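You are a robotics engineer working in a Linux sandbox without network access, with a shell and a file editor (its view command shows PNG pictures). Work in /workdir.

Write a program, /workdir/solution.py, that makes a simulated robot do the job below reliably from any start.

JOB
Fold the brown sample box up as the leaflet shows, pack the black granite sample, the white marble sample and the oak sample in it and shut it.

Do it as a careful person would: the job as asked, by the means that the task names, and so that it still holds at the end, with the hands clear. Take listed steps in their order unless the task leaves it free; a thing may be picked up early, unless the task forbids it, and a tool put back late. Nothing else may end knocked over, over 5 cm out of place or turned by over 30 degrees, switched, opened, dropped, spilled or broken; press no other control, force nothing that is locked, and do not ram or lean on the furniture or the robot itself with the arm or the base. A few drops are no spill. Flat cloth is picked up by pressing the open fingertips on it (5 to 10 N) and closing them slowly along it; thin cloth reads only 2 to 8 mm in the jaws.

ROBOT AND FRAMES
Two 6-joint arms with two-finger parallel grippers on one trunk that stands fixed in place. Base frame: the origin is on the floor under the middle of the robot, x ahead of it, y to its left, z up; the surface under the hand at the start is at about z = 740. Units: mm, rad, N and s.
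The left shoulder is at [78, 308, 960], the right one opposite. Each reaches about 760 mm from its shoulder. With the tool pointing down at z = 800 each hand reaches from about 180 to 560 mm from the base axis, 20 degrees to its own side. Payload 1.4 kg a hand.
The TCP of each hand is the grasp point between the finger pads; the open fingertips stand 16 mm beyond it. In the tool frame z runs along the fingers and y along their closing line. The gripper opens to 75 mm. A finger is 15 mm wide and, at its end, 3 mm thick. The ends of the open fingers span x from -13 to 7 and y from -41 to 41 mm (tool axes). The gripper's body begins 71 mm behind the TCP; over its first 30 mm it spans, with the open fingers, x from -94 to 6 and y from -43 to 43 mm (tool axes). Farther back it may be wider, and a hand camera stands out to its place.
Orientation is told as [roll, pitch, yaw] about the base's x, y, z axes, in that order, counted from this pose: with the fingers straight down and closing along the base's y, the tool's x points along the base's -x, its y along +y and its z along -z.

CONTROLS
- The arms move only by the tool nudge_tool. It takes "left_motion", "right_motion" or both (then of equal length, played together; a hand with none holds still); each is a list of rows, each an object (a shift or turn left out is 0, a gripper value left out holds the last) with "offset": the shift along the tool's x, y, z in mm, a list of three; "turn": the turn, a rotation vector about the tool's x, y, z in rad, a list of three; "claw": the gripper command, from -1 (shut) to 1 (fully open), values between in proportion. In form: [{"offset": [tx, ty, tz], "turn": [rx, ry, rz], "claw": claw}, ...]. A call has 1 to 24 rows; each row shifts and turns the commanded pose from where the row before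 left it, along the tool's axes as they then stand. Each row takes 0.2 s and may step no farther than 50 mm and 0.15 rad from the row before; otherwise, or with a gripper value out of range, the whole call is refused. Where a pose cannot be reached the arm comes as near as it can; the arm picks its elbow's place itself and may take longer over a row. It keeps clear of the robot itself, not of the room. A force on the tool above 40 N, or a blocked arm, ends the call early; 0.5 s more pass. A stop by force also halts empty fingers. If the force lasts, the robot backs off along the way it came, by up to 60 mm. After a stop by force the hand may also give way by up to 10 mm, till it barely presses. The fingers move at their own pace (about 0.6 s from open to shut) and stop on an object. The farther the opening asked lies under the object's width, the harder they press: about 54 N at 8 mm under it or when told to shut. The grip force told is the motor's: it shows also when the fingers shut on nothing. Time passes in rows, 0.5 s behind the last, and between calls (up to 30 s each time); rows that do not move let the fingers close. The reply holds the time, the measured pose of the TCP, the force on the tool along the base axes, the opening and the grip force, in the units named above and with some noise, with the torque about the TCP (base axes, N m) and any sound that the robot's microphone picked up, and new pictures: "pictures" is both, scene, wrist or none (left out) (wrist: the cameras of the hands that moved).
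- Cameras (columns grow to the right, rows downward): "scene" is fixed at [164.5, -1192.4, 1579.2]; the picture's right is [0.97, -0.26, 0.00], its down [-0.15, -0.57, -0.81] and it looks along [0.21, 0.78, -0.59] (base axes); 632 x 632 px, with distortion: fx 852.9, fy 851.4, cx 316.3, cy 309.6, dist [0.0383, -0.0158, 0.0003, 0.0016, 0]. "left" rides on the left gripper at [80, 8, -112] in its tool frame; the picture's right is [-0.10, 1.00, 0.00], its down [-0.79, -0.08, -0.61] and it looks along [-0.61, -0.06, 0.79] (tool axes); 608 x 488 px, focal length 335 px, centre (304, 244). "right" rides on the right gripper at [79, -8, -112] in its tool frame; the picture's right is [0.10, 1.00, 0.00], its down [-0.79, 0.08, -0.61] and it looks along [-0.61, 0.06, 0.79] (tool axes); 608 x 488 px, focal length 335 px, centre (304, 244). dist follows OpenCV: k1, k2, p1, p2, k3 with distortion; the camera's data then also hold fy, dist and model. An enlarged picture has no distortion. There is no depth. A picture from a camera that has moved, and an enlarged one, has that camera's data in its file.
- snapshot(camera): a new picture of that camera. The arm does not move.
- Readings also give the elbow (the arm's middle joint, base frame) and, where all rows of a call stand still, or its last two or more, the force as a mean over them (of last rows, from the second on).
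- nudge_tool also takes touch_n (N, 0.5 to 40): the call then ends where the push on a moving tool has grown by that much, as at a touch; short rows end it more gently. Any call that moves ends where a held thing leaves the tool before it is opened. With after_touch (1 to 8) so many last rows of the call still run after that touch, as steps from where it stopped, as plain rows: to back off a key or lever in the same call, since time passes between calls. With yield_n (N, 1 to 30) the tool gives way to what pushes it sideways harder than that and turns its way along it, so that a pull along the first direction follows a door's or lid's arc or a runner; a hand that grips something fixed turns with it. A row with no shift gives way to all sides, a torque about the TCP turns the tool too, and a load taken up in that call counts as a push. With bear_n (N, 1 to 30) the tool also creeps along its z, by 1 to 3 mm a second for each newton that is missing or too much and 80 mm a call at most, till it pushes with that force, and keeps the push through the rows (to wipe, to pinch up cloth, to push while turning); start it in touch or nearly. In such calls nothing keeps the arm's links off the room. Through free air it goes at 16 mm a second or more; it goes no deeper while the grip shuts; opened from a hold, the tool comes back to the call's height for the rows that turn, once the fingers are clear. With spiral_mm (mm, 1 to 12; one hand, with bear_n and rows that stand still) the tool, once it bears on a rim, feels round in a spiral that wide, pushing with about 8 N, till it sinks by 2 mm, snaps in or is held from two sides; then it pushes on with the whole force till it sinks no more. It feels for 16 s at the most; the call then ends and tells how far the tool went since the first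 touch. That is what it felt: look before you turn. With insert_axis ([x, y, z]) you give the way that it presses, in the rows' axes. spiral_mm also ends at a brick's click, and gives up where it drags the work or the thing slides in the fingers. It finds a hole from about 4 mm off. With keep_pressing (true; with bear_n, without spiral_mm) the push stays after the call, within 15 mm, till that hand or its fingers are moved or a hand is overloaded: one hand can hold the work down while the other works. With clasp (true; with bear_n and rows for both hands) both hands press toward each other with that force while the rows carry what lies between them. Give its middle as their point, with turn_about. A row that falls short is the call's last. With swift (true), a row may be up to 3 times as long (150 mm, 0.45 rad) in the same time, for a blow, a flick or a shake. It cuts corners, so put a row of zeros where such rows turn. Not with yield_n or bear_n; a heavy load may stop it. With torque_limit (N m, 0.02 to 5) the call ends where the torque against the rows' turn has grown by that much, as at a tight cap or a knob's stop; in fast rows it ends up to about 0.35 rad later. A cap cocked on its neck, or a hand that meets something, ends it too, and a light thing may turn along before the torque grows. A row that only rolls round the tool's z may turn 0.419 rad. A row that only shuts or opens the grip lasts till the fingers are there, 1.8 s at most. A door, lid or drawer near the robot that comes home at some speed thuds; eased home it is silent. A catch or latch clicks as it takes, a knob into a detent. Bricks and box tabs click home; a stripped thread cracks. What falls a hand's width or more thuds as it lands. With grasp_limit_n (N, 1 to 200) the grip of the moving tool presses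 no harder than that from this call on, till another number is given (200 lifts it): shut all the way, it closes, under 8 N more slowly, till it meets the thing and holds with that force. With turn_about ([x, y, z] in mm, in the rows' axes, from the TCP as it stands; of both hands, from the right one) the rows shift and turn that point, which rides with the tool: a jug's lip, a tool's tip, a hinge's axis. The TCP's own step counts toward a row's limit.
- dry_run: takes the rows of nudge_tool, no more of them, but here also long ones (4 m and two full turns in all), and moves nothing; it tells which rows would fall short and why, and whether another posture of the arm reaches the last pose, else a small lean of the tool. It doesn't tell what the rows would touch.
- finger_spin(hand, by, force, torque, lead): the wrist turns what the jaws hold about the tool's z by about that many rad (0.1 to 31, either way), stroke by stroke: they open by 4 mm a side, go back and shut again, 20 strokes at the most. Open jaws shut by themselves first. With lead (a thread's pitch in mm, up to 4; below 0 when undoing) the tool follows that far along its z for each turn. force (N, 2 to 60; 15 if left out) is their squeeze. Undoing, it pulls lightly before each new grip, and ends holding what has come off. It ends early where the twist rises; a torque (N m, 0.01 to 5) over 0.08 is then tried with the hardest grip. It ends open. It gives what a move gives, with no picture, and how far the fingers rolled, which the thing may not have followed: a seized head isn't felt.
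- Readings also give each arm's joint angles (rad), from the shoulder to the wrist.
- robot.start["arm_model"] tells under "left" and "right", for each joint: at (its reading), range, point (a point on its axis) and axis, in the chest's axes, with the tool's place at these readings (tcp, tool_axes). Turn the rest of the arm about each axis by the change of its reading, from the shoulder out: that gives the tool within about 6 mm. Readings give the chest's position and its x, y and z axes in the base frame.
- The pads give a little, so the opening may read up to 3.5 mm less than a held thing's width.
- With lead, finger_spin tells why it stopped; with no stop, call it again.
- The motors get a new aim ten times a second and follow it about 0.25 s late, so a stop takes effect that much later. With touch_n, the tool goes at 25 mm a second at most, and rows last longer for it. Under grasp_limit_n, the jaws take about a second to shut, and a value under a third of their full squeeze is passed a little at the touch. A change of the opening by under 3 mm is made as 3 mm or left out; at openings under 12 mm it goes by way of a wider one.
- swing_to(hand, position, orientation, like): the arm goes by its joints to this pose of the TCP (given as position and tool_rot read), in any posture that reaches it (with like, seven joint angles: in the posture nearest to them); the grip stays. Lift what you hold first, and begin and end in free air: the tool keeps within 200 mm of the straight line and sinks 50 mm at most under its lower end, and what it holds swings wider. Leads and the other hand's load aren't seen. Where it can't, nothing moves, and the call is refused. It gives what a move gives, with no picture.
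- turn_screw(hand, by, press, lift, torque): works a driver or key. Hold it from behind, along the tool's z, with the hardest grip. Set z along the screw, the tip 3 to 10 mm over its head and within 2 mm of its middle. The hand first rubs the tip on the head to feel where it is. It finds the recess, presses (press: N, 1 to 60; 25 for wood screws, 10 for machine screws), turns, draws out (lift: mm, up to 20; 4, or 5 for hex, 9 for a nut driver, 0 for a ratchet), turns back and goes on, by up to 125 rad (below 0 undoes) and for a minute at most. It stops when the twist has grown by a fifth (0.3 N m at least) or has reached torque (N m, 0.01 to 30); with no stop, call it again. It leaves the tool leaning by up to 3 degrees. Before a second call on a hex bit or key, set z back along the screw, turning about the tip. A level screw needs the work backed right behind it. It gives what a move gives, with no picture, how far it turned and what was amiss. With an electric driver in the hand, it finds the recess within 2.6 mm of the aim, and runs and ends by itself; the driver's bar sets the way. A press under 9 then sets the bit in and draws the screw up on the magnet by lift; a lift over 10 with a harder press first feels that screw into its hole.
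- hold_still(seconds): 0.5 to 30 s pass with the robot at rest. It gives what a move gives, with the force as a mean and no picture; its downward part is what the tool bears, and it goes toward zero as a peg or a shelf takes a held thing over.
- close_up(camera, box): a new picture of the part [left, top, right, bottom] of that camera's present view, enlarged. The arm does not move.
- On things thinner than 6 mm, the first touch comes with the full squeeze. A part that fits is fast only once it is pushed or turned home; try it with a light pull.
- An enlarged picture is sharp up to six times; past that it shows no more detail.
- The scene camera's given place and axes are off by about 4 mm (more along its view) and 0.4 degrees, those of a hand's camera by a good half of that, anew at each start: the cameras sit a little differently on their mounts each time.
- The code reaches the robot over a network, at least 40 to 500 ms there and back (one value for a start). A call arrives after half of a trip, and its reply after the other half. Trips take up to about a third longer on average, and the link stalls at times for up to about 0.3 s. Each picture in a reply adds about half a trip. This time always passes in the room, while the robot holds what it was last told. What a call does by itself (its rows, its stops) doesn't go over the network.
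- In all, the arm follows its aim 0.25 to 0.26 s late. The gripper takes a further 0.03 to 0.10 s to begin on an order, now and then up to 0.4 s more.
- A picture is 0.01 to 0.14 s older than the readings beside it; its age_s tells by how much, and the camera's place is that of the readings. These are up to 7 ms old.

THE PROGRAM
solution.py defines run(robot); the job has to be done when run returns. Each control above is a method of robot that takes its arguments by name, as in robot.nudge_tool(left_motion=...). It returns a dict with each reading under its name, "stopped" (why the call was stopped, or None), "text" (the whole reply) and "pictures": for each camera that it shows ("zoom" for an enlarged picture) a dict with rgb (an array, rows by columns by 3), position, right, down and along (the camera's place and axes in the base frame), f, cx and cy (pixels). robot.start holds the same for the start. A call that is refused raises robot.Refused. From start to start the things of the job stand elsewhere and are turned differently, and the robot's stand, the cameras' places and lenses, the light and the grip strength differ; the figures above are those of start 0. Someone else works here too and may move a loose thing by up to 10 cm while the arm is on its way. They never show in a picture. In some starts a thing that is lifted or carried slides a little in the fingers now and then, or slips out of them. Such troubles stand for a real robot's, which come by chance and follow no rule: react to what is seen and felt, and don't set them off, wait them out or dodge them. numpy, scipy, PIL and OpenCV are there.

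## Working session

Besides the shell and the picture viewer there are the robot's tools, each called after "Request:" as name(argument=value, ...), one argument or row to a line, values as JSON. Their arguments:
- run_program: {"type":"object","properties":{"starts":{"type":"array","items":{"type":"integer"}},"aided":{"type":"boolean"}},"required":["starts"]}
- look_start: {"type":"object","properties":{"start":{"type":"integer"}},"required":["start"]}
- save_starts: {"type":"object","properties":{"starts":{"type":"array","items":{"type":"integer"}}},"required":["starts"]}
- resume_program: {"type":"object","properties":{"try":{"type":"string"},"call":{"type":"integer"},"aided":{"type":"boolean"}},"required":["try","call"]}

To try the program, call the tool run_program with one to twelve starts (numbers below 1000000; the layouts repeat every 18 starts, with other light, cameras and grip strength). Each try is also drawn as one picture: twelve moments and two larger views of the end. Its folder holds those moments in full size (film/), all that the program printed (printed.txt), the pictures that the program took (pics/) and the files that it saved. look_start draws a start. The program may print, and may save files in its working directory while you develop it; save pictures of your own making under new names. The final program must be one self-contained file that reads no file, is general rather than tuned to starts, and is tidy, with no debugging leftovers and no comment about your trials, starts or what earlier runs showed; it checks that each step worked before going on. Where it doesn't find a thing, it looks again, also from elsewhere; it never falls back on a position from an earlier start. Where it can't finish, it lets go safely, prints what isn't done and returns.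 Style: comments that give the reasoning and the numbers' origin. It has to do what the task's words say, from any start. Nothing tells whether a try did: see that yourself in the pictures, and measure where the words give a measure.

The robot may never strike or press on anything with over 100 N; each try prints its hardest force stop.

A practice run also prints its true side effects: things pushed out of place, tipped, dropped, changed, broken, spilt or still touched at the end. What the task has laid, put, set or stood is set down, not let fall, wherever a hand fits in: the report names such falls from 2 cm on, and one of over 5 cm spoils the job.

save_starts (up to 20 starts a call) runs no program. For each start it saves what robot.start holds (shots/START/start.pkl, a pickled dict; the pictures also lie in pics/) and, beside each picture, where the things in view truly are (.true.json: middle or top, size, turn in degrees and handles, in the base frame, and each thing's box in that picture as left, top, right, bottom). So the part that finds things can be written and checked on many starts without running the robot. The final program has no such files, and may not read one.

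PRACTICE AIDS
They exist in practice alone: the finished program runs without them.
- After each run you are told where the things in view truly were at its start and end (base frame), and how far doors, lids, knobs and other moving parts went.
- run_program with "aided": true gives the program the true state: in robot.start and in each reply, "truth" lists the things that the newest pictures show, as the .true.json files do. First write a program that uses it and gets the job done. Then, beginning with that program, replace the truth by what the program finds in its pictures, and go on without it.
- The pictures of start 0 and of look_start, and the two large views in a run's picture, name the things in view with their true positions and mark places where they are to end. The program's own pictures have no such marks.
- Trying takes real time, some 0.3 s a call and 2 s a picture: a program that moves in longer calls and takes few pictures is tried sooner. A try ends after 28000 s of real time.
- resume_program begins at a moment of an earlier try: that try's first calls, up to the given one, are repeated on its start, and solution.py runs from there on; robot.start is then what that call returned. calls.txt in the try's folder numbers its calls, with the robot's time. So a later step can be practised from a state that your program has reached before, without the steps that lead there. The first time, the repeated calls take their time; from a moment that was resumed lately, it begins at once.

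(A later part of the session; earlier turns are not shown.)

```bash
cd /workdir && cat src/a_geo.py src/b_arm.py src/c_rig.py
```

```text
import math
import pickle

import cv2
import numpy as np
from scipy.ndimage import map_coordinates
from scipy.optimize import least_squares
from scipy.spatial.transform import Rotation

np.set_printoptions(precision=1, suppress=True, linewidth=200)
A = np.array
DOWN = np.diag([-1.0, 1.0, -1.0])
HANDS = ("left", "right")
EX, EY, EZ = np.eye(3)


def rv(v):
    """Rotation matrix of a rotation vector."""
    x, y, z = v
    a = math.sqrt(x * x + y * y + z * z)
    if a < 1e-12:
        return np.eye(3)
    K = A([[0, -z, y], [z, 0, -x], [-y, x, 0]]) / a
    return np.eye(3) + math.sin(a) * K + (1 - math.cos(a)) * K @ K


def logr(R):
    """Rotation vector of a rotation matrix."""
    w = A([R[2, 1] - R[1, 2], R[0, 2] - R[2, 0], R[1, 0] - R[0, 1]]) / 2
    s, c = math.sqrt(w @ w), (R[0, 0] + R[1, 1] + R[2, 2] - 1) / 2
    if c < -0.99:
        return Rotation.from_matrix(R).as_rotvec()
    return w if s < 1e-9 else w * math.atan2(s, c) / s


def Rx(deg):
    return rv(EX * math.radians(deg))


def Ry(deg):
    return rv(EY * math.radians(deg))


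def Rz(deg):
    return rv(EZ * math.radians(deg))


def from_rpy(rpy):
    return Rotation.from_euler("xyz", rpy).as_matrix() @ DOWN


def to_rpy(R):
    return Rotation.from_matrix(R @ DOWN).as_euler("xyz")


def unit(v):
    return A(v, float) / np.linalg.norm(v)


def sind(deg):
    return math.sin(math.radians(deg))


def cosd(deg):
    return math.cos(math.radians(deg))


def cross(a, b):
    return a[..., [1, 2, 0]] * b[..., [2, 0, 1]] - a[..., [2, 0, 1]] * b[..., [1, 2, 0]]


# ---------------------------------------------------------------- one arm
JOINTS = [0, 1, 3, 4, 5, 6]  # the third reading is a dummy
# Link lengths, from robot.start["arm_model"] turned to all-zero readings.
SHOULDER_OUT, SHOULDER_Z, UPPER, FORE, FORE_BEND, WRIST = 20.0, 960.0, 264.0, 252.24, 0.2402, 74.0
ROLL_OFFSET, HAND, TIP = 44.0, 182.3, 16.0
KP = A([80, 80, 80, 10, 10, 10.0])
STICK = np.radians([0.33, 1.5, 0.9, 0.88, 0.83, 0.7])
DROOP = np.radians([0, -0.28, 0.0, -0.1, 0, 0])
BACKLASH = np.radians([0.14, 0.05, 0.04, 0.06, 0.10, 0.09])
SAG = np.radians([0, 0.08, 0.1, 0.25, 0.3, 0.1])
MASS = A([1.5, 1.0, 0.45, 0.4, 0.8])
LINK_RADII = A([36.0] * 5 + [46] + [40] + [35] * 5 + [45] + [38, 36, 36])
HAND_BALLS = A([[-44, 0, -181, 34], [-44, 0, -151, 30], [-44, 0, -121, 30]]
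               + [[x, y, -94, 13] for x in (-84, -45, -4) for y in (-31, 0, 31)]
               + [[5, 3, -133, 10], [30, 5, -132, 8], [55, 7, -131, 8], [84, 8, -133, 18]], float)
FINGER_BALLS = A([[0, 1, -4, 4], [-4, 2, -16, 8], [-12, 3, -36, 13], [-6, 8, -64, 13], [-36, 8, -60, 14], [-62, 9, -73, 11],
                  [-84, 9, -76, 10]], float)


def dot(a, b):
    return (a * b).sum(-1)


class Arm:
    """Kinematics; poses are those of the point midway between the fingertips. All of it takes stacks of poses."""

    def __init__(self, name, start):
        self.name, self.side = name, 1 if name == "left" else -1
        self.base = A([60.0, 300.0 * self.side, SHOULDER_Z])
        self.lim = A(start["arm_model"][name]["range"])[JOINTS]
        self.lim[2, 0] = 0.45
        cam = start["pictures"][name]
        R = from_rpy(start[name + "_tool_rot"])
        self.cam_p = R.T @ (cam["position"] - A(start[name + "_position"])) - TIP * EZ
        U, _, V = np.linalg.svd(R.T @ np.c_[cam["right"], cam["down"], cam["along"]])
        self.cam_R = U @ V
        self.cal = np.zeros(15)
        self.lag = np.zeros(6)
        self.q = A(start["arm_model"][name]["at"])[JOINTS]
        self.claw, self.push = 1.0, None
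        self.read(start)
        self.resync()

    def resync(self):
        self.cmd, self.aim, self.way = self.q.copy(), self.q.copy(), np.zeros(6)

    def chain(self, q):
        """Tip, tool axes, and each joint's point and axis."""
        s = -self.side
        q = [q[..., i, None] for i in range(6)]
        out = np.cos(s * q[0]) * EX + np.sin(s * q[0]) * EY
        ey = np.cos(s * q[0]) * EY - np.sin(s * q[0]) * EX

        def way(a):
            return out * np.sin(a) + EZ * np.cos(a)
        pitch = q[1] + q[2] + q[3]
        P1 = self.base + SHOULDER_OUT * out
        P2 = P1 + UPPER * way(q[1])
        P3 = P2 + FORE * way(q[1] + q[2] - FORE_BEND)
        P4 = P3 + WRIST * way(pitch)
        ex = way(pitch + math.pi / 2)
        z = s * np.cos(q[4]) * ey + np.sin(q[4]) * way(pitch)
        x = ex * np.cos(q[5]) + s * cross(z, ex) * np.sin(q[5])
        return (P4 + ROLL_OFFSET * x + HAND * z, np.stack([x, cross(z, x), z], -1),
                np.stack([self.base + 0 * out, P1, P2, P3, P4, P4], -2), np.stack([s * EZ + 0 * out, ey, ey, ey, s * ex, s * z], -2))

    def fk(self, q):
        return self.chain(q)[:2]

    def jac(self, q):
        p, R, P, W = self.chain(q)
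        return np.vstack([cross(W, p - P).T, W.T])

    def bend(self, q, cal=None):
        """What the true joint angles have over the read ones: offsets, and sag under the links' weight."""
        cal = self.cal if cal is None else cal
        p, R, P, W = self.chain(q)
        com = np.concatenate([(P[..., 1:5, :] + P[..., 2:6, :]) / 2, (p + R @ [-44, 0, -116])[..., None, :]], -2)
        above = np.triu(np.ones((6, 6)))[:, 1:] * MASS * 9.81e-3
        d = above @ com - above.sum(1)[:, None] * P
        tau = W[..., 1] * d[..., 0] - W[..., 0] * d[..., 1]
        return cal[:6] + SAG * tau * (1 + cal[[12, 12, 13, 14, 14, 14]])

    def true(self, q=None):
        if q is None:
            return self.fk(self.q + self.bend(self.q) + self.lag)
        return self.fk(q + self.bend(q))

    def camera(self, p, R, cal=None):
        cal = self.cal if cal is None else cal
        return p + R @ (self.cam_p + cal[6:9]), R @ rv(cal[9:12]) @ self.cam_R

    def ik(self, p, R):
        """Joint readings that truly give this pose, and how far (rad) they keep from their limits."""
        s = -self.side
        x, z = R[..., 0], R[..., 2]
        w = p - ROLL_OFFSET * x - HAND * z - self.base
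        az = np.arctan2(w[..., 1], w[..., 0])[..., None]
        out, ey = np.cos(az) * EX + np.sin(az) * EY, np.cos(az) * EY - np.sin(az) * EX
        pitch = np.arctan2(dot(z, out), z[..., 2]) % (2 * math.pi)
        ex = out * np.cos(pitch)[..., None] - EZ * np.sin(pitch)[..., None]
        r, h = dot(w, out) - SHOULDER_OUT - WRIST * np.sin(pitch), w[..., 2] - WRIST * np.cos(pitch)
        c = (r * r + h * h - UPPER ** 2 - FORE ** 2) / (2 * UPPER * FORE)
        elbow = np.arccos(np.clip(c, -1, 1))
        q1 = np.arctan2(r, h) - np.arctan2(FORE * np.sin(elbow), UPPER + FORE * np.cos(elbow))
        q = np.stack([s * az[..., 0], q1, elbow + FORE_BEND, pitch - q1 - elbow - FORE_BEND,
                      np.arccos(np.clip(s * dot(z, ey), -1, 1)), np.arctan2(s * dot(cross(z, ex), x), dot(ex, x))], -1)
        q = q - self.bend(q - self.cal[:6])
        return q, np.minimum(q - self.lim[:, 0], self.lim[:, 1] - q).min(-1) - np.maximum(c - 1, 0)

    def balls(self, q, width):
        """The arm as spheres (centres, radii): links, wrist motors, gripper, camera, fingers."""
        p, R, P, W = self.chain(q + self.cal[:6])
        P = [P[..., i, None, :] for i in range(6)]
        fore, t = P[3] - P[2], np.linspace(0, 1, 7)[:, None]
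        knee = P[3] - 245 / FORE * (fore * math.cos(FORE_BEND) + cross(W[..., 2, None, :], fore) * math.sin(FORE_BEND))
        motor = W[..., 4, None, :] * self.side
        finger = FINGER_BALLS + [0, width / 2, 0, 0]
        hand = np.vstack([HAND_BALLS * [1, self.side, 1, 1], finger, finger * [1, -1, 1, 1]])
        C = np.concatenate([P[1] + t[1:] * (P[2] - P[1]), knee + t * (P[3] - knee), (P[3] + P[4]) / 2 + 20 * motor,
                            P[4] + 39 * motor, P[4] + 64 * motor, hand[:, :3] @ np.swapaxes(R, -1, -2) + p[..., None, :]], -2)
        return C, np.r_[LINK_RADII, hand[:, 3]]

    def read(self, reply):
        # The pose is told more finely than the joint angles, so it refines them.
        q = A(reply[self.name + "_joint angles"])[JOINTS]
        p, R = self.fk(q)
        told = from_rpy(reply[self.name + "_tool_rot"])
        w = A([1, 1, 1, 500, 500, 500.0]) / 0.25
        e = np.r_[A(reply[self.name + "_position"]) + TIP * told[:, 2] - p, logr(told @ R.T)] * w
        J = self.jac(q) * w[:, None]
        q = q + np.linalg.solve(J.T @ J + np.eye(6) / 0.001 ** 2, J.T @ e)
        self.lag = np.clip(self.lag - (q - self.q), -BACKLASH, BACKLASH)
        self.q = q
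        self.width = reply[self.name + "_grip_width"]
        self.grip = reply[self.name + "_finger_force"]
        self.force = A(reply[self.name + "_wrist_force"])

    def tip(self):
        return self.true()[0]

    def command(self, q, push):
        """Joint command that brings the joints to q against their friction while the tip pushes (N, and N mm)."""
        self.way = np.clip(self.way + (q - self.aim) / np.radians(0.06), -1, 1)
        self.aim, self.push = q, push
        cmd = q + self.way * STICK + DROOP
        if push is not None:
            cmd = cmd + self.jac(q)[:len(push)].T @ push * 1e-3 / KP
        return np.clip(cmd, self.lim[:, 0] - [0, 0, 0.12, 0, 0, 0] + 0.01, self.lim[:, 1] - 0.01)


# ---------------------------------------------------------------- both arms
TABLE = 740.0


def block(centre, half, R=np.eye(3)):
    return A(centre, float), A(half, float), R


PLATE = block([-20, 0, 860], [180, 420, 45])  # what the arms stand on, as far out as dry_run keeps the hands from it


def claw_of(width):
    return width / 37.5 - 1


def other(h):
    return "left" if h == "right" else "right"


class Failed(Exception):
    pass


class Rig:
    def __init__(self, robot):
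        self.robot = robot
        self.arms = {h: Arm(h, robot.start) for h in HANDS}
        self.blocks = []
        self.rng = np.random.default_rng(0)
        self.calls = 0
        self.last = robot.start

    def call(self, name, **kw):
        self.calls += 1
        r = getattr(self.robot, name)(**kw)
        if "left_position" in r:
            for arm in self.arms.values():
                arm.read(r)
            self.last = r
            extra = [l[:150] for l in r["text"].split("\n") if not l.startswith(("t:", "left_", "right_", "chest", "left joints", "right joints"))]
            if extra:
                print("TEXT", self.calls, extra)
        return r

    def anchor(self, h):
        """Rows are relative to a commanded pose that is never told; swing_to sets it outright."""
        arm = self.arms[h]
        q = arm.q.copy()
        p, R = arm.fk(q)
        self.call("swing_to", hand=h, position=(p - TIP * R[:, 2]).tolist(), orientation=to_rpy(R).tolist(),
                  like=np.insert(q, 2, 0).tolist())
        arm.resync()
        arm.cmd = q

    def play(self, tracks, rest=1, **kw):
        """tracks: hand -> list of (joints, claw, push), one a row. Tells whether all of it was played."""
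        n = max(len(t) for t in tracks.values()) + rest
        cmds = {}
        for h, t in tracks.items():
            arm = self.arms[h]
            t = list(t) + [t[-1]] * (n - len(t))
            cmds[h] = A([arm.cmd] + [arm.command(q, f) for q, c, f in t]), [c for q, c, f in t]
            arm.cmd, arm.claw = cmds[h][0][-1], t[-1][1]
        rows = {h: [] for h in tracks}
        for i in range(n):
            for parts in range(1, 99):
                new = {}
                for h, (q, claws) in cmds.items():
                    p, R = self.arms[h].fk(np.linspace(q[i], q[i + 1], parts + 1))
                    p = p - TIP * R[..., 2]
                    new[h] = [{"offset": ((p[k + 1] - p[k]) @ R[k]).tolist(), "turn": logr(R[k].T @ R[k + 1]).tolist(),
                               "claw": float(claws[i])} for k in range(parts)]
                if all(np.linalg.norm(r["offset"]) < 48 and np.linalg.norm(r["turn"]) < 0.145 for rs in new.values() for r in rs):
                    break
            for h in tracks:
                rows[h] += new[h]
        total = len(next(iter(rows.values())))
        size = math.ceil(total / math.ceil(total / 24))
        for i in range(0, total, size):
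            r = self.call("nudge_tool", **{h + "_motion": rs[i:i + size] for h, rs in rows.items()}, **kw)
            if r["stopped"] or "out of reach" in r["text"]:
                for h in tracks:
                    if r["stopped"]:
                        self.arms[h].resync()
                    else:
                        self.anchor(h)
                return False
        return True

    def line(self, h, poses, step=8.0, claw=None, push=None):
        """Track that takes the fingertips in straight lines through poses [(tip, R), ...]."""
        arm = self.arms[h]
        p, R = arm.true(arm.aim)
        claw = arm.claw if claw is None else claw
        ps, Rs = [], []
        for p1, R1 in poses:
            w = logr(R1 @ R.T)
            n = max(1, math.ceil(max(np.linalg.norm(p1 - p), np.linalg.norm(w) * 200) / step - 0.01))
            ps += [p + (p1 - p) * k / n for k in range(1, n + 1)]
            Rs += [rv(w * k / n) @ R for k in range(1, n + 1)]
            p, R = A(p1, float), R1
        q, room = arm.ik(A(ps), A(Rs))
        if room.min() < 0:
            print("REACH", h, p, np.degrees(q[room.argmin()]))
        return [(qk, claw, push) for qk in np.clip(q, arm.lim[:, 0], arm.lim[:, 1])]

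    def go(self, h, p, R, step=8.0, claw=None, push=None, **kw):
        return self.play({h: self.line(h, [(A(p, float), R)], step, claw, push)}, **kw)

    def gap(self, h, q, width, others=None, blocks=(), fingers=True, fixed=True):
        """Least distance from the arm at q to the other arm (at others: joints and width), the plate and the blocks."""
        C, r = self.arms[h].balls(q, width)
        mate = self.arms[other(h)]
        out = np.full(C.shape[:-2], 999.0)
        for qo, wo in [(mate.aim, mate.width)] if others is None else others:
            Co, ro = mate.balls(qo, wo)
            d2 = dot(C, C)[..., None] + dot(Co, Co)[..., None, :] - 2 * C @ np.swapaxes(Co, -1, -2)
            out = np.minimum(out, (np.sqrt(np.maximum(d2, 0)) - r[:, None] - ro).min((-1, -2)))
        n = None if fingers else -2 * len(FINGER_BALLS)
        for k, (centre, half, R) in enumerate([PLATE, *self.blocks, *blocks] if fixed else []):
            part = slice(6, n if k > len(self.blocks) else None)
            d = np.maximum(np.abs((C[..., part, :] - centre) @ R) - half, 0)
            out = np.minimum(out, (np.sqrt(dot(d, d)) - r[part]).min(-1))
        return out

    def route(self, h, goal, width, blocks=()):
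        """Joint path to goal that keeps 12 mm clear, or as clear as its ends: straight, or by random via points."""
        arm = self.arms[h]
        start = arm.aim
        blocks = [block([0, 0, TABLE - 20], [2000, 2000, 45]), *blocks]
        need = min(12, self.gap(h, A([start, goal]), width, blocks=blocks).min() - 2)

        def free(a, b):
            t = np.linspace(0, 1, 24)[:, None, None]
            return self.gap(h, a + t * (b - a), width, blocks=blocks).min(0) >= need
        if free(start[None], goal[None])[0]:
            return [goal]
        pace = A([400, 400, 400, 200, 200, 100])
        for spread in (0.2, 0.35, 0.5, 0.7):
            t = self.rng.uniform(0, 1, (60, 1))
            via = np.clip(start + t * (goal - start) + self.rng.normal(0, spread, (60, 6)), arm.lim[:, 0] + 0.1, arm.lim[:, 1] - 0.1)
            first, second = via[free(start[None], via)], via[free(via, goal[None])]
            options = [[a, goal] for a in first if (a == second).all(1).any()]
            if not options and len(second):
                options = [[a, b, goal] for a in first[:12] for b in second[free(a[None], second)]]
            if options:
                return min(options, key=lambda o: np.linalg.norm(np.diff([start] + o, axis=0) * pace, axis=1).sum())
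        raise Failed("no free way for the %s arm" % h)

    def travel(self, h, goal, claw=None, blocks=(), rest=1):
        arm = self.arms[h]
        claw = arm.claw if claw is None else claw
        track, q = [], arm.aim
        for q1 in self.route(h, goal, max(arm.width, (claw + 1) * 37.5), blocks):
            n = max(1, math.ceil((np.abs(q1 - q) * [400, 400, 400, 300, 250, 250]).max() / 35))
            track += [(qk, claw, None) for qk in np.linspace(q, q1, n + 1)[1:]]
            q = q1
        return self.play({h: track}, rest=rest)

    def error(self, h):
        arm = self.arms[h]
        return arm.tip() - arm.true(arm.aim)[0]
```

```bash
cd /workdir && cat src/d_box.py src/m_moves.py
```

```text
# ---------------------------------------------------------------- the box
# Box frame: origin on the table under the middle of the base, y toward the front wall, x away from the robot.
CARD = 3.0
SHAPES = {  # name: parent, middle of the crease, way out from it, outline; all as they lie in the flat blank
    "base": (None, (0, 0), (0, 1), [(-91.5, -81.5), (91.5, -81.5), (91.5, 81.5), (-91.5, 81.5)]),
    "front": ("base", (0, 81.5), (0, 1), [(-92.5, 81.5), (92.5, 81.5), (92.5, 128.5), (-92.5, 128.5)]),
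    "top": ("front", (0, 128.5), (0, 1), [(-88.2, 128.5), (88.2, 128.5), (88.2, 135.5), (-88.2, 135.5)]),
    "inner": ("top", (0, 135.5), (0, 1), [(-88.2, 135.5), (88.2, 135.5), (85.4, 181.3), (-85.4, 181.3)]),
    "back": ("base", (0, -81.5), (0, -1), [(-91, -128.5), (91, -128.5), (91, -81.5), (-91, -81.5)]),
    "lid": ("back", (0, -128.5), (0, -1), [(-86.8, -281.8), (86.8, -281.8), (86.8, -128.5), (-86.8, -128.5)]),
    "flap": ("lid", (0, -281.8), (0, -1), [(-70, -319.6), (70, -319.6), (81.5, -281.8), (-81.5, -281.8)]),
    "far side": ("base", (91.5, 0), (1, 0), [(91.5, -78.5), (138, -78.5), (138, 78.5), (91.5, 78.5)]),
    "far front ear": ("far side", (115, 78), (0, 1), [(94.6, 78), (136, 78), (136, 119), (126, 138.8), (94.6, 138.8)]),
    "far back ear": ("far side", (115, -78), (0, -1), [(94.6, -131.5), (126, -131.5), (136, -112.5), (136, -78), (94.6, -78)]),
    "far wing": ("lid", (86.5, -205), (1, 0), [(86.5, -275), (125, -259.8), (125, -177.3), (119.3, -165.6), (110.3, -150.5),
                                               (102, -140.5), (93.3, -135.2), (86.5, -135)]),
}
for _name, (_parent, _at, _out, _outline) in list(SHAPES.items()):
    if "far" in _name:
        SHAPES[_name.replace("far", "near")] = (_parent.replace("far", "near"), (-_at[0], _at[1]), (-_out[0], _out[1]),
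                                                [(-x, y) for x, y in _outline[::-1]])


class Panel:
    """A panel's own axes: u out from its crease, v along the crease, w the way it folds (the face inside the box)."""

    def __init__(self, name):
        self.parent, at, out, outline = SHAPES[name]
        self.at = A([*at, CARD / 2])
        self.axes = np.c_[A([*out, 0.0]), A([-out[1], out[0], 0.0]), EZ]
        self.outline = (A(outline) - at) @ self.axes[:2, :2]
        self.lo, self.hi = self.outline.min(0), self.outline.max(0)
        self.length = self.hi[0]


PANELS = {name: Panel(name) for name in SHAPES}


class Box:
    """Where the box stands (x, y, turn in degrees) and how far each crease is folded."""

    def __init__(self, pose, angles=None, table=TABLE):
        self.pose, self.table = A(pose, float), table
        self.angles = {name: 0.0 for name in PANELS} | (angles or {})
        self.o, self.R = A([pose[0], pose[1], table]), Rz(pose[2])
        self.frames = {}
        for name, panel in PANELS.items():
            if panel.parent:
                o, R = self.frames[panel.parent]
                parent = PANELS[panel.parent]
                o, R = o + R @ ((panel.at - parent.at) @ parent.axes), R @ parent.axes.T
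            else:
                o, R = self.o + panel.at, self.R
            self.frames[name] = o, R @ panel.axes @ Ry(-self.angles[name])

    def folded(self, angles):
        return Box(self.pose, self.angles | angles, self.table)

    def at(self, x, y, z=0.0):
        return self.o + self.R @ [x, y, z]

    def on(self, name, u, v=0.0, w=0.0):
        o, R = self.frames[name]
        return o + R @ [u, v, w]

    def blocks(self, without=()):
        """The panels that stand up from the table."""
        out = []
        for name, panel in PANELS.items():
            if name not in without and self.on(name, panel.length)[2] > self.table + 8:
                out.append(block(self.on(name, *(panel.lo + panel.hi) / 2), [*(panel.hi - panel.lo) / 2, CARD / 2], self.frames[name][1]))
        return out


# ---------------------------------------------------------------- choosing how to stand
def rots(axis, deg):
    return Rotation.from_rotvec(np.radians(deg)[..., None] * axis).as_matrix()


def finger_edges(sides):
    """Points along the four edges of the fingers from the tips up (measured in close-ups): sides (1, -1) is the shut pair."""
    d = np.arange(0, 50.0, 0.5)
    thick = np.interp(d, [0, 26, 65], [3, 6.3, 20])
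    return np.vstack([np.c_[x + 0 * d, s * thick, -d] for x in (6.5, -6.2 - 0.87 * d) for s in sides])


def lowest(R):
    """How far the middle of the fingertips stands over their lowest corner."""
    return 6.4 * np.abs(R[..., 2, 0]) + 3 * np.abs(R[..., 2, 1])


def against(box, name, u, v, R, sides=(1, -1)):
    """Where the shut fingertips are when they lie behind (u, v) of a panel and touch its outer face or its edge."""
    panel = PANELS[name]
    o, Rp = box.frames[name]
    P = finger_edges(sides) @ R.T @ Rp + [u, v, 0]
    behind = (P[:, 0] <= panel.length) & (P[:, 1] >= panel.lo[1]) & (P[:, 1] <= panel.hi[1])
    return box.on(name, u, v, -CARD / 2 - P[behind, 2].max())


def strain(rig, h, q, room, width, blocks=(), near=(), others=()):
    """Cost of arm postures: joints near their limits, and little room to the plate, the table and the panels."""
    floor = block([0, 0, TABLE - 50], [2000, 2000, 50])
    gap = np.minimum(rig.gap(h, q, width, others, blocks), rig.gap(h, q, width, (), [floor, *near], fingers=False))
    return 400 * np.maximum(0, 0.2 - room) + 2000 * np.maximum(0, 0.03 - room) + 2 * np.maximum(0, 15 - gap) + 20 * np.maximum(0, 3 - gap)


def stance(rig, path, pushes, spots, blocks, near, hands=HANDS, width=0.0, hold_width=60.0, tools=None):
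    """Choose the hand that works along path, its orientation, and where and how the other hand holds the card down.

    blocks are kept clear of the working fingers too, near only of the rest of that hand.
    """
    rng, best = rig.rng, None
    for h in hands:
        arm, mate = rig.arms[h], rig.arms[other(h)]
        if tools is None:
            way, tilt = rng.uniform(0, 2 * math.pi, 500), rng.uniform(0, 30, 500)
            R = rots(np.c_[np.cos(way), np.sin(way), 0 * way], tilt) @ rots(EZ, rng.uniform(0, 360, 500)) @ DOWN
            # The slanted edge of the fingers overhangs by 41 degrees, so it must not be what pushes.
            cost = 0.7 * tilt + 150 * np.maximum(0, -(R[:, :, 0] @ A(pushes).T).min(1) - 0.25)
        else:
            R, cost = tools
        q, room = arm.ik(A(path)[None], R[:, None] if R.ndim == 3 else R)
        keep = np.argsort(cost + 400 * np.maximum(0, 0.2 - room.min(1)))[:60]
        R, q, cost = R[keep], q[keep], cost[keep] + strain(rig, h, q[keep], room[keep], width, blocks, near).max(1)
        p, bonus = spots(rng, 1500)
        tilt = rng.uniform(-35, 35, len(p))
        Rh = rots(EZ, rng.uniform(0, 360, len(p))) @ rots(EY, tilt) @ DOWN
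        p = p + lowest(Rh)[:, None] * EZ
        qh, room = mate.ik(p, Rh)
        hold = 0.4 * np.abs(tilt) + bonus
        keep = np.argsort(hold + 400 * np.maximum(0, 0.2 - room))[:250]
        p, Rh, qh = p[keep], Rh[keep], qh[keep]
        hold = hold[keep] + strain(rig, mate.name, qh, room[keep], hold_width, [*blocks, *near])
        keep = np.argsort(hold)[:120]
        for i in np.argsort(cost)[:14]:
            gap = rig.gap(mate.name, qh[keep], hold_width, [(qk, width) for qk in q[i]], fixed=False)
            total = cost[i] + hold[keep] + 2 * np.maximum(0, 30 - gap) + 20 * np.maximum(0, 12 - gap)
            k = keep[total.argmin()]
            if best is None or total.min() < best[0]:
                best = total.min(), h, R[i], (p[k], Rh[k]), (cost[i], hold[k], gap[total.argmin()])
    print("stance", best[1], round(best[0]), A(best[4]))
    return best[1:4]


def patch(box, name, u0, u1, v0, v1):
    """Places on a flat panel for the holding hand; the nearer its middle the better."""
    def spots(rng, n):
        t = rng.uniform(-1, 1, (n, 2))
        o, R = box.frames[name]
        uv = A([u0 + u1, v0 + v1]) / 2 + t * [u1 - u0, v1 - v0] / 2
        return o + uv @ R[:, :2].T + CARD / 2 * EZ, 4 * dot(t, t)
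    return spots


# ---------------------------------------------------------------- moves
def rest_pose(rig, h):
    arm = rig.arms[h]
    return arm.ik(A([270, 380 * arm.side, 900.0]), Rz(20 * arm.side) @ DOWN)[0]


def withdraw(rig, h, height=75):
    """Straight up, till the fingertips are over the walls."""
    arm = rig.arms[h]
    p, R = arm.true(arm.aim)
    if p[2] < TABLE + height - 5:
        rig.play({h: rig.line(h, [(p + 4 * EZ, R)], step=4) + rig.line(h, [(A([p[0], p[1], TABLE + height]), R)], step=20)[1:]}, rest=0)


def reach(rig, goals, blocks):
    """Bring the hands to goals {hand: (tip, R, claw)}, in an order in which they pass each other."""
    qs = {h: rig.arms[h].ik(p, R)[0] for h, (p, R, claw) in goals.items()}
    for h in goals:
        mate = rig.arms[other(h)]
        if rig.gap(h, qs[h], 75, fixed=False) < 15:
            withdraw(rig, mate.name)
            rig.travel(mate.name, rest_pose(rig, mate.name), blocks=blocks, rest=0)
        withdraw(rig, h)
        rig.travel(h, qs[h], goals[h][2], blocks, rest=0)


def hold_down(rig, h, p, R, force=20):
    rig.play({h: rig.line(h, [(p + 6 * EZ, R)], step=15) + [(rig.arms[h].ik(p + k * EZ, R)[0], rig.arms[h].claw, -f * EZ)
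                                                             for k, f in ((3, 0), (0, 5), (0, force))]})


def leaning(e, lean, tilt, flip):
    """Jaws closing along e; the tool's top leans toward e by lean, and about e by tilt."""
    return rv(cross(EZ, e) * math.radians(lean)) @ rv(e * math.radians(tilt)) @ np.c_[cross(e * flip, -EZ), e * flip, -EZ]


def pry(rig, box, name, crease=None):
    """Lift a flat panel: one fingertip stands at its crease, the other squeezes its edge, and the hand rolls over the first."""
    panel = PANELS[name]
    crease = crease or name
    o, Rp = box.frames[crease]
    e = unit(Rp[:, 0] * [1, 1, 0]) if box.angles[crease] < 80 else None
    length = np.linalg.norm(box.on(name, panel.length) - o)

    def pose(v, lean, tilt, flip, width):
        R = leaning(e, lean, tilt, flip)
        return o + v * Rp[:, 1] - 5 * e + flip * R[:, 1] * width / 2 + (1 + 6.4 * abs(R[2, 0])) * EZ, R
    best = None
    for h in HANDS:
        options = [(v, tilt, flip, end) for v in (-20, 0, 20) for tilt in range(-25, 26, 5) for flip in (1, -1) for end in (-38, -33, -28)]
        poses = [[pose(v, lean, tilt, flip, length + 10) for lean in (4, end)] for v, tilt, flip, end in options]
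        q, room = rig.arms[h].ik(A([[p for p, R in o] for o in poses]), A([[R for p, R in o] for o in poses]))
        cost = strain(rig, h, q, room, length + 20, box.blocks(without=[name])).max(1)
        cost += A([0.1 * abs(v) + 0.7 * abs(tilt) + 3 * (38 + end) for v, tilt, flip, end in options])
        if best is None or cost.min() < best[0]:
            best = cost.min(), h, options[cost.argmin()]
    print("pry", name, best)
    _, h, (v, tilt, flip, end) = best
    arm = rig.arms[h]

    def row(lean, width, claw, press, lift):
        p, R = pose(v, lean, tilt, flip, width)
        return arm.ik(p, R)[0], claw, np.r_[(lift - press) * EZ, cross(flip * R[:, 1] * width / 2, (press + lift) * EZ)]
    wide = min(length + 18, 75)
    p, R = pose(v, 4, tilt, flip, wide)
    if h != getattr(rig, "prying", None):
        reach(rig, {h: (p + 60 * EZ, R, claw_of(wide))}, box.blocks())
    rig.play({h: rig.line(h, [(p + 6 * EZ, R)], step=15, claw=claw_of(wide)) + [row(4, wide, claw_of(wide), f, -2) for f in (3, 8)]})
    rig.play({h: [row(4, w, -1, 12, -3) for w in np.linspace(wide, length + 4, 4)]}, rest=3, grasp_limit_n=20)
    shut = arm.width
    rig.play({h: [row(lean, length + 3, -1, 22, 3) for lean in np.linspace(2, end, 8)]})
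    held = arm.grip > 5 and arm.width > length - 10
    print(" pried", shut, arm.width, arm.grip, held, angles(rig).get(TRUE_NAME[name]))
    rig.play({h: [row(end, length + 3, claw_of(wide), 8, 0)]}, rest=2, grasp_limit_n=200)
    rig.play({h: [row(lean, wide, claw_of(wide), 4, 0) for lean in np.linspace(end, 0, 5)[1:]]}, rest=0)
    withdraw(rig, h, 25)
    return h, held


def sweep(rig, box, name, top, spots, hands=HANDS, dwell=3.0):
    """Fold a panel that stands a little off the table to top degrees with the shut fingers of one hand."""
    panel, start = PANELS[name], box.angles[name]
    states = [box.folded({name: a}) for a in np.linspace(start, top, math.ceil((top - start) / 7) + 1)]
    few = states[::max(1, len(states) // 4)] + states[-1:]
    kids = [name] + [k for k, p in PANELS.items() if p.parent == name]
    out = unit(box.frames[name][1][:, 0] * [1, 1, 0])
    best = None
    h, R, (ph, Rh) = stance(rig, [b.on(name, panel.length - 8, 0, -6) for b in few], [-out], spots, box.blocks(kids),
                            states[len(states) // 2].blocks() + states[-1].blocks(), hands)
    arm = rig.arms[h]

    def tip(b):
        radial = b.frames[name][1][:, 0]
        steep = -radial @ R[:, 2] if radial @ out > 0 else 1
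        p = against(b, name, panel.length - 10 * steep, 0, R)
        return p + max(0, box.table + lowest(R) + 1 - p[2]) * EZ

    def push(b):
        Rp = b.frames[name][1]
        return 3 * Rp[:, 2] - 4 * max(0, Rp[:, 0] @ out) * out
    first = tip(states[0]) + 9 * out
    reach(rig, {other(h): (ph + 60 * EZ, Rh, claw_of(60)), h: (first + 55 * EZ, R, -1)}, box.blocks())
    hold_down(rig, other(h), ph, Rh)
    track = rig.line(h, [(first + 6 * EZ, R)], step=15) + [(arm.ik(p, R)[0], -1, None) for p in (first, first - 4 * out, first - 8 * out)]
    rig.play({h: track + [(arm.ik(tip(b), R)[0], -1, push(b)) for b in states]}, rest=2)
    print(" swept", name, angles(rig).get(TRUE_NAME[name]), rig.error(h))
    rig.call("hold_still", seconds=dwell)
    back = [box.folded({name: a}) for a in np.linspace(top, 0.58 * (top - 12) - 15, 7)]
    rig.play({h: [(arm.ik(tip(b), R)[0], -1, None) for b in back]})
    withdraw(rig, h)
    withdraw(rig, other(h))


def fold_ear(rig, box, name, top, spots, dwell=1.0):
    panel, start = PANELS[name], box.angles[name]
    states = [box.folded({name: a}) for a in np.linspace(start, top, math.ceil((top - start) / 9) + 1)]
    few = states[::max(1, len(states) // 3)] + states[-1:]
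    v = 5 * np.sign(box.frames[name][1][2, 1])
    h, R, (ph, Rh) = stance(rig, [b.on(name, 33, v, -8) for b in few], [b.frames[name][1][:, 2] for b in few], spots,
                            box.blocks([name, panel.parent]), box.blocks() + states[-1].blocks())
    arm = rig.arms[h]
    first = against(box, name, 33, v, R) - 10 * box.frames[name][1][:, 2]
    reach(rig, {other(h): (ph + 60 * EZ, Rh, claw_of(60)), h: (first + 45 * EZ, R, -1)}, box.blocks())
    hold_down(rig, other(h), ph, Rh)
    track = rig.line(h, [(first, R)], step=15)
    rig.play({h: track + [(arm.ik(against(b, name, 33, v, R), R)[0], -1, 0.8 * b.frames[name][1][:, 2]) for b in states]}, rest=2)
    print(" swept", name, short(rig), rig.error(h))
    rig.call("hold_still", seconds=dwell)
    back = [box.folded({name: a}) for a in np.linspace(top, 0.58 * (top - 12) - 20, 6)]
    rig.play({h: [(arm.ik(against(b, name, 33, v, R), R)[0], -1, None) for b in back]}, rest=0)
    withdraw(rig, h)
    withdraw(rig, other(h))


def upright_tools(e, leans=(-8, 0, 8)):
    options = [(lean, tilt, flip) for lean in leans for tilt in range(-30, 31, 5) for flip in (1, -1)]
    return A([leaning(e, *o) for o in options]), A([0.7 * abs(lean) + 0.5 * abs(tilt) for lean, tilt, flip in options])


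def roll_front(rig, box):
    Y = box.R[:, 1]
    b0 = (box.angles["top"] + box.angles["inner"]) / 2
    shapes = [(a, b) for a, b in zip(np.linspace(box.angles["front"], 90, 14), np.linspace(b0, max(b0, 20), 14))]
    shapes += [(90, b) for b in np.linspace(shapes[-1][1], 90, 18)[1:]]
    states = [box.folded({"front": a, "top": b, "inner": b}) for a, b in shapes]
    few = states[::5]
    h, R, (ph, Rh) = stance(rig, [b.on("inner", 38, 0, -6) + 25 * Y for b in few], [-Y], patch(box, "base", -65, -15, -45, 45),
                            [], box.blocks(["inner"]) + states[-1].blocks(), width=55, tools=upright_tools(Y))
    arm = rig.arms[h]
    lead = -np.sign(R[:, 1] @ Y)

    def row(b):
        Rp = b.frames["inner"][1]
        total = b.angles["front"] + 2 * b.angles["top"]
        steep = -Rp[:, 0] @ R[:, 2] if total < 90 else 1
        pad = against(b, "inner", PANELS["inner"].length - 9 * steep, 0, R, (lead, 0))
        pad = pad + max(0, box.table + lowest(R) + 1 - pad[2]) * EZ
        width = min(55, (box.at(0, 83) - pad) @ Y + np.interp(total, [180, 225], [13, 0])) if total > 150 else 55
        push = np.interp(total, [0, 100, 170], [1, 1.5, 2.5]) * Rp[:, 2] if total < 200 else -2 * EZ
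        return pad - lead * R[:, 1] * width / 2, claw_of(max(width, 13)), push
    rows = [row(b) for b in states]
    first = rows[0][0] + 9 * Y
    reach(rig, {other(h): (ph + 60 * EZ, Rh, claw_of(60)), h: (first + 55 * EZ, R, claw_of(55))}, box.blocks())
    hold_down(rig, other(h), ph, Rh)
    track = rig.line(h, [(first + 6 * EZ, R)], step=15) + [(arm.ik(p, R)[0], claw_of(55), None) for p in (first, first - 4 * Y, first - 8 * Y)]
    rig.play({h: track}, rest=0)
    rows = [(arm.ik(p, R)[0], c, f) for p, c, f in rows]
    for a, b in ((0, 7), (7, 14), (14, 18), (18, 21), (21, 24), (24, 27), (27, 31)):
        rig.play({h: rows[a:b]})
        snap(rig, box.at(0, 80, 30), 90)
        print(np.round(shapes[b - 1]), list(short(rig).values()), rig.error(h), arm.width, arm.grip)
    rig.play({h: [(rows[-1][0], -1, None)]}, rest=5, grasp_limit_n=30)
    print(short(rig), arm.width, arm.grip)
    rig.play({h: [(rows[-1][0], claw_of(30), None)]}, rest=2, grasp_limit_n=200)
    withdraw(rig, h)
    withdraw(rig, other(h))
```

```bash
cd /workdir && cat src/e_vis.py src/x_dev.py dev/e.py mk.sh dev/lib.py
```

```text
# ---------------------------------------------------------------- cameras
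class Cam:
    def __init__(self, pic, p=None, R=None):
        self.rgb = pic["rgb"]
        self.p = A(pic["position"], float) if p is None else p
        self.R = np.c_[pic["right"], pic["down"], pic["along"]] if R is None else R
        self.f = A([pic["f"], pic.get("fy", pic["f"])])
        self.c = A([pic["cx"], pic["cy"]])
        self.dist = pic.get("dist")

    def project(self, P, p=None, R=None):
        d = (P - (self.p if p is None else p)) @ (self.R if R is None else R)
        xy = d[..., :2] / np.maximum(d[..., 2:], 1.0)
        if self.dist is not None:
            k1, k2, p1, p2, k3 = self.dist
            x, y = xy[..., 0], xy[..., 1]
            r2 = np.minimum(x * x + y * y, 1.0)
            g = 1 + r2 * (k1 + r2 * (k2 + r2 * k3))
            xy = np.stack([x * g + 2 * p1 * x * y + p2 * (r2 + 2 * x * x),
                           y * g + p1 * (r2 + 2 * y * y) + 2 * p2 * x * y], -1)
        return self.c + self.f * xy


HALF = [(0, 181.3), (33.4, 181.3), (34.7, 184.5), (66, 184.5), (67.4, 181.3), (85.4, 181.3), (88.2, 135.5), (88.2, 128.5),
        (92.5, 128.5), (92.5, 87), (91.5, 81.5), (91.5, 78.5), (94.6, 78.5), (94.6, 138.8), (126, 138.8), (136, 119),
        (136, 78.5), (138, 78.5), (138, -78.5), (136, -78.5), (136, -112.5), (126, -131.5), (94.6, -131.5), (94.6, -78.5),
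        (91, -78.5), (91, -128.5), (86.8, -128.5), (86.8, -135), (93.3, -135.2), (102, -140.5), (110.3, -150.5),
        (119.3, -165.6), (125, -177.3), (125, -259.8), (87.5, -275), (86.8, -281.8), (81.5, -282), (70, -319.6), (0, -319.6)]
OUTLINE = A(HALF + [(-x, y) for x, y in HALF[::-1]])
SLOT = A([(32, 73.6), (68.6, 73.6), (68.6, 78.3), (32, 78.3), (32, 73.6)])


def outline_samples(step=4):
    P, N = [], []
    for poly in (OUTLINE, SLOT, SLOT[::-1] * [-1, 1]):
        for a, b in zip(poly[:-1], poly[1:]):
            L = np.linalg.norm(b - a)
            if L >= 6:
                t = (b - a) / L
                for s in np.linspace(2, L - 2, max(1, int(L / step))):
                    P.append([*(a + t * s), 3.0])
                    N.append([-t[1], t[0], 0])
    return A(P), A(N)


def box_frame(pose):
    return A([pose[0], pose[1], TABLE]), Rz(pose[2])


def hand_mask(h):
    m = np.zeros((488, 608), np.uint8)
    cv2.fillPoly(m, [A([(0, 400), (60, 300), (150, 245), (195, 175), (232, 175), (230, 330), (365, 330), (365, 185), (415, 185),
                        (580, 370), (500, 488), (0, 488)])], 1)
    return m if h == "right" else m[:, ::-1].copy()


def match_outline(cam, pose, mask, reach):
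    P0, N = outline_samples()
    o, Rb = box_frame(pose)
    P, N = P0 @ Rb.T + o, N @ Rb.T
    f = cam.rgb.astype(np.float32)
    F = cv2.GaussianBlur(f[..., 0] - f[..., 2], (0, 0), 0.7)
    H, W = F.shape
    uv = cam.project(P)
    t = cam.project(P + np.cross(N, EZ)) - uv
    n = np.c_[-t[:, 1], t[:, 0]] / (np.linalg.norm(t, axis=1)[:, None] + 1e-9)
    n *= np.sign(((cam.project(P + N) - uv) * n).sum(1))[:, None]
    ok = (uv > 5).all(1) & (uv < [W - 5, H - 5]).all(1) & ((P - cam.p) @ cam.R[:, 2] > 30)
    s = np.arange(-reach - 1, reach + 1.01, 0.25)
    q = uv[:, None] + s[None, :, None] * n[:, None]
    v = map_coordinates(F, [q[..., 1] - 0.5, q[..., 0] - 0.5], order=1, mode="nearest")
    g, s = v[:, :-4] - v[:, 4:], s[2:-2]
    m = map_coordinates(mask, [q[..., 1], q[..., 0]], order=0, mode="nearest")[:, 2:-2]
    g = g * (m == 0)
    ok &= (m[:, len(s) // 2] == 0) & (g.max(1) > 8)
    w = np.clip(g - 0.6 * g.max(1)[:, None], 0, None) * (np.abs(s - s[g.argmax(1)][:, None]) < 2)
    at = uv + ((w * s).sum(1) / (w.sum(1) + 1e-9))[:, None] * n
    return P0[ok], at[ok], n[ok]


def locate_camera(cam, pose, mask, reaches=(40, 30, 20, 12, 6, 3, 2, 2)):
    p0, R0 = cam.p, cam.R
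    o, Rb = box_frame(pose)
    x = np.zeros(6)
    for reach in reaches:
        P, at, n = match_outline(cam, pose, mask, reach)
        Pw = P @ Rb.T + o

        def res(x):
            return np.r_[((cam.project(Pw, p0 + x[:3], rv(x[3:]) @ R0) - at) * n).sum(1), x[:3] / 60 * reach, x[3:] / 0.3 * reach]
        r = least_squares(res, x, loss="cauchy", f_scale=max(0.4, reach / 4), x_scale=[1, 1, 1, .003, .003, .003], max_nfev=12)
        x = r.x
        cam.p, cam.R = p0 + x[:3], rv(x[3:]) @ R0
    e = np.abs(r.fun[:-6])
    good = e < 1.0
    return P[good], at[good], n[good], np.median(e) if len(e) else 9


CAL_SIGMA = np.r_[np.radians([0.7, 1, 1, 2.2, 2, 2]), 2.3, 2.3, 2.3, np.radians([0.25] * 3), 0.5, 0.7, 0.7]


def calibrate(rig, shots, pose):
    """shots: (hand, q, lag, cam, P, at, n)."""
    infos = []
    o, Rb = box_frame(pose)
    for h, q, lag, cam, P, at, n, pose_k in shots:
        ok, Rk = box_frame(pose_k)
        pc, Rc = Rk.T @ (cam.p - ok), Rk.T @ cam.R
        def res(x):
            return ((cam.project(P, pc + x[:3], rv(x[3:]) @ Rc) - at) * n).sum(1)
        J = A([(res(d) - res(d * 0)) / d.sum() for d in np.diag([.1] * 3 + [3e-4] * 3)]).T
        C = np.linalg.inv(J.T @ J / 1.0 ** 2 + 1e-6 * np.eye(6)) + np.diag([0.6] * 3 + [0.002] * 3) ** 2
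        infos.append((pc, Rc, np.linalg.cholesky(np.linalg.inv(C)).T))

    def res(x):
        o, Rb = box_frame(x[30:33])
        out = [x[:30] / np.r_[CAL_SIGMA, CAL_SIGMA], (x[30:33] - pose) / 30]
        for s, (pc, Rc, L) in zip(shots, infos):
            arm = rig.arms[s[0]]
            cal = x[:15] if s[0] == "left" else x[15:30]
            p, R = arm.camera(*arm.fk(s[1] + arm.bend(s[1], cal) + s[2]), cal)
            out.append(L @ np.r_[Rb.T @ (p - o) - pc, logr(Rb.T @ R @ Rc.T)])
        return np.concatenate(out)
    x0 = np.r_[rig.arms["left"].cal, rig.arms["right"].cal, pose]
    r = least_squares(res, x0, loss="soft_l1", f_scale=2.0, x_scale=np.r_[CAL_SIGMA, CAL_SIGMA, 1, 1, 1])
    rig.arms["left"].cal, rig.arms["right"].cal = r.x[:15], r.x[15:30]
    return r.x[30:33], r.fun[33:].reshape(-1, 6)


# ---------------------------------------------------------------- dev helpers
def truth(rig):
    return {t["name"].replace("brown sample box ", ""): t for t in rig.last.get("truth", [])}
def angles(rig):
    return {k: v["now"] for k, v in truth(rig).items() if "now" in v and abs(v["now"]) > 0.4}
def true_box(rig):
    b = truth(rig).get("brown sample box")
    return None if b is None else (b["centre"], (b["yaw"]) % 360 - 180, b["tilt"])
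def save(rig, name, **kw):
    d = {k: v for k, v in rig.__dict__.items() if k not in ("robot", "last", "arms", "box")}
    if hasattr(rig, "box"): d["box"] = (rig.box.pose, rig.box.angles, rig.box.table)
    pickle.dump((d, {h: a.__dict__ for h, a in rig.arms.items()}, kw), open(name + ".pkl", "wb"))
    print("CHECKPOINT", name, rig.calls)
def load(robot, path):
    d, arms, kw = pickle.load(open("/workdir/runs/" + path + ".pkl", "rb"))
    rig = Rig.__new__(Rig); rig.__dict__.update(d); rig.arms = {}
    for h, a in arms.items():
        rig.arms[h] = Arm.__new__(Arm); rig.arms[h].__dict__.update(a)
    rig.robot, rig.last = robot, robot.start
    if "box" in d: rig.box = Box(*d["box"])
    return rig, kw
def zoom(rig, P, half=60):
    u, v = Cam(rig.scene).project(A(P, float))
    u = min(max(u, half), 632 - half); v = min(max(v, half), 632 - half)
    r = rig.call("close_up", camera="scene", box=[int(u - half), int(v - half), int(u + half), int(v + half)])
    if "truth" in r: rig.last = r
    return r
def park(rig, h):
    arm = rig.arms[h]
    rig.travel(h, arm.ik(A([260, 400 * arm.side, 915.]), Rz(25 * arm.side) @ DOWN)[0])
def dev_calibrate(rig):
    rig.scene = dict(rig.robot.start["pictures"]["scene"]); rig.scene["rgb"] = None
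    c, th, _ = true_box(rig)
    pose = A([c[0], c[1], th], float)
    shots = []
    for h in HANDS: rig.anchor(h)
    park(rig, "left")
    for h, sg in (("right", -1), ("left", 1)):
        arm = rig.arms[h]
        for dx, dy, z, pitch, lean, roll in [(-30, -40, 910, -5, 0, 0), (-30, -40, 865, -10, 20, 70), (-30, -20, 835, -25, -20, 0), (-30, -40, 865, -10, -15, -70), (-30, 0, 825, 0, 15, -20)]:
            p = A([c[0] + dx, c[1] + dy, z])
            if h == 'left': p += [-20, 60, 0]; pitch -= 12
            az = math.degrees(math.atan2(p[1] - 300 * sg, p[0] - 60))
            q, e = arm.ik(p, Rz(az) @ Ry(pitch) @ Rx(lean) @ Rz(roll) @ DOWN)
            rig.travel(h, np.clip(q, arm.lim[:, 0] + .05, arm.lim[:, 1] - .05), rest=3)
            e0 = rig.error(h); qq, lag = arm.q.copy(), arm.lag.copy()
            r = rig.call("snapshot", camera=h)
            cam = Cam(r["pictures"][h], *arm.camera(*arm.true()))
            P, at, n, e = locate_camera(cam, pose, hand_mask(h))
            cam.rgb = None
            print(h[0], len(P), round(e, 2), e0, end=' ')
            if len(P) > 80 and e < 0.4: shots.append((h, qq, lag, cam, P, at, n, pose))
        park(rig, h)
    pose2, e = calibrate(rig, shots, pose)
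    print("pose", pose, pose2, "res", np.round(e.std(0), 2))
    rig.pose = pose2
def tool(z, y):
    z = unit(z); y = unit(y - z * (y @ z))
    return np.c_[np.cross(y, z), y, z]
def montage(name, ims, cols=4, size=400):
    ims = [cv2.resize(i, (size, size * i.shape[0] // i.shape[1]), interpolation=cv2.INTER_AREA) for i in ims]
    ims = [np.pad(i, ((0, size - i.shape[0]), (0, 0), (0, 0))) for i in ims]
    while len(ims) % cols: ims.append(ims[0] * 0)
    cv2.imwrite(name + ".png", np.vstack([np.hstack(ims[i:i + cols]) for i in range(0, len(ims), cols)])[..., ::-1])

TRUE_NAME = {n: n.replace("far", "left").replace("near", "right") for n in PANELS}
TRUE_NAME.update({"front": "front wall", "top": "wall top", "inner": "inner wall", "back": "back wall", "flap": "lid flap", "far wing": "left lid wing", "near wing": "right lid wing"})
def tbox(rig, pic=True):
    """box from truth, shifted into the arms' frame"""
    if pic: zoom(rig, [*rig.box.pose[:2], 760] if hasattr(rig, 'box') else [350, -80, 740], 170)
    T = truth(rig)
    old = getattr(rig, 'box', None)
    ang = dict(old.angles) if old else {}
    ang.update({n: T[t]["now"] for n, t in TRUE_NAME.items() if t in T})
    c, th, tilt = true_box(rig)
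    b = Box([c[0], c[1], th], ang)
    # refine the turn from the far-off panels' middles
    a, w = 0, 1.0 * 100 ** 2
    for n in ("lid", "flap", "far wing", "near wing", "inner", "far side", "near side", "front", "back"):
        if TRUE_NAME[n] in T and n not in ("far wing", "near wing") and abs(ang.get(n, 0)) < 1:
            m = b.on(n, *(PANELS[n].lo + PANELS[n].hi) / 2) - b.o; t = A(T[TRUE_NAME[n]]["centre"]) - b.o
            a += m[0] * t[1] - m[1] * t[0]; w += m[0] ** 2 + m[1] ** 2
    rig.box = Box(A([c[0], c[1], th + math.degrees(a / w)]) + rig.delta[:3], ang, TABLE + rig.delta[3])
    return rig.box
def show(rig, tag=""):
    b = tbox(rig)
    print(tag, b.pose, {k: round(v) for k, v in b.angles.items() if abs(v) > 1}, 'tilt', true_box(rig)[2], 'call', rig.calls)
    return b
IMS = []
def snap(rig, P, half=70): IMS.append(zoom(rig, P, half)['pictures']['zoom']['rgb'])
def short(rig): return {n: round(truth(rig)[t]["now"]) for n, t in TRUE_NAME.items() if t in truth(rig) and abs(truth(rig)[t]["now"]) > 1}
def run(robot):
    rig,kw=load(robot,'022_start3/pried')
    rig.delta=A([7.5,1,0.7,-2])
    for h in HANDS: withdraw(rig,h)
    box=show(rig)
    p,R=rig.arms['left'].true(rig.arms['left'].aim); p[2]=box.table+3+lowest(R)
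    hold_down(rig,'left',p,R,10)
    rig.go('left',p+[25,-10,0],R,step=4,push=A([5,-2,-10.]),rest=2)
    withdraw(rig,'left')
    box=tbox(rig)
    for k in range(3):
        h,held=pry(rig,box,'near side')
        box=tbox(rig)
        if box.angles['near side']>11: break
    save(rig,'a')
    sweep(rig,box,'near side',140,patch(box,'base',-55,55,-45,15))
    box=show(rig)
    save(rig,'b')
    for name in ('far front ear','near front ear','far back ear','near back ear'):
        fold_ear(rig,box,name,140,patch(box,'base',*((-70,0) if 'front' in name else (0,70)),-45,45))
        box=tbox(rig)
    show(rig)
    save(rig,'c')
#!/bin/bash
cd /workdir; cat src/[a-w]_*.py src/x_dev.py ${1:-dev/e.py} > solution.py; python3 -c "import ast;ast.parse(open('solution.py').read())"
import glob
exec(''.join(open(f).read() for f in sorted(glob.glob('/workdir/src/[a-x]_*.py'))))
class FakeRobot:
    def __init__(s,n): s.start=pickle.load(open(f'/workdir/shots/{n}/start.pkl','rb'))
```

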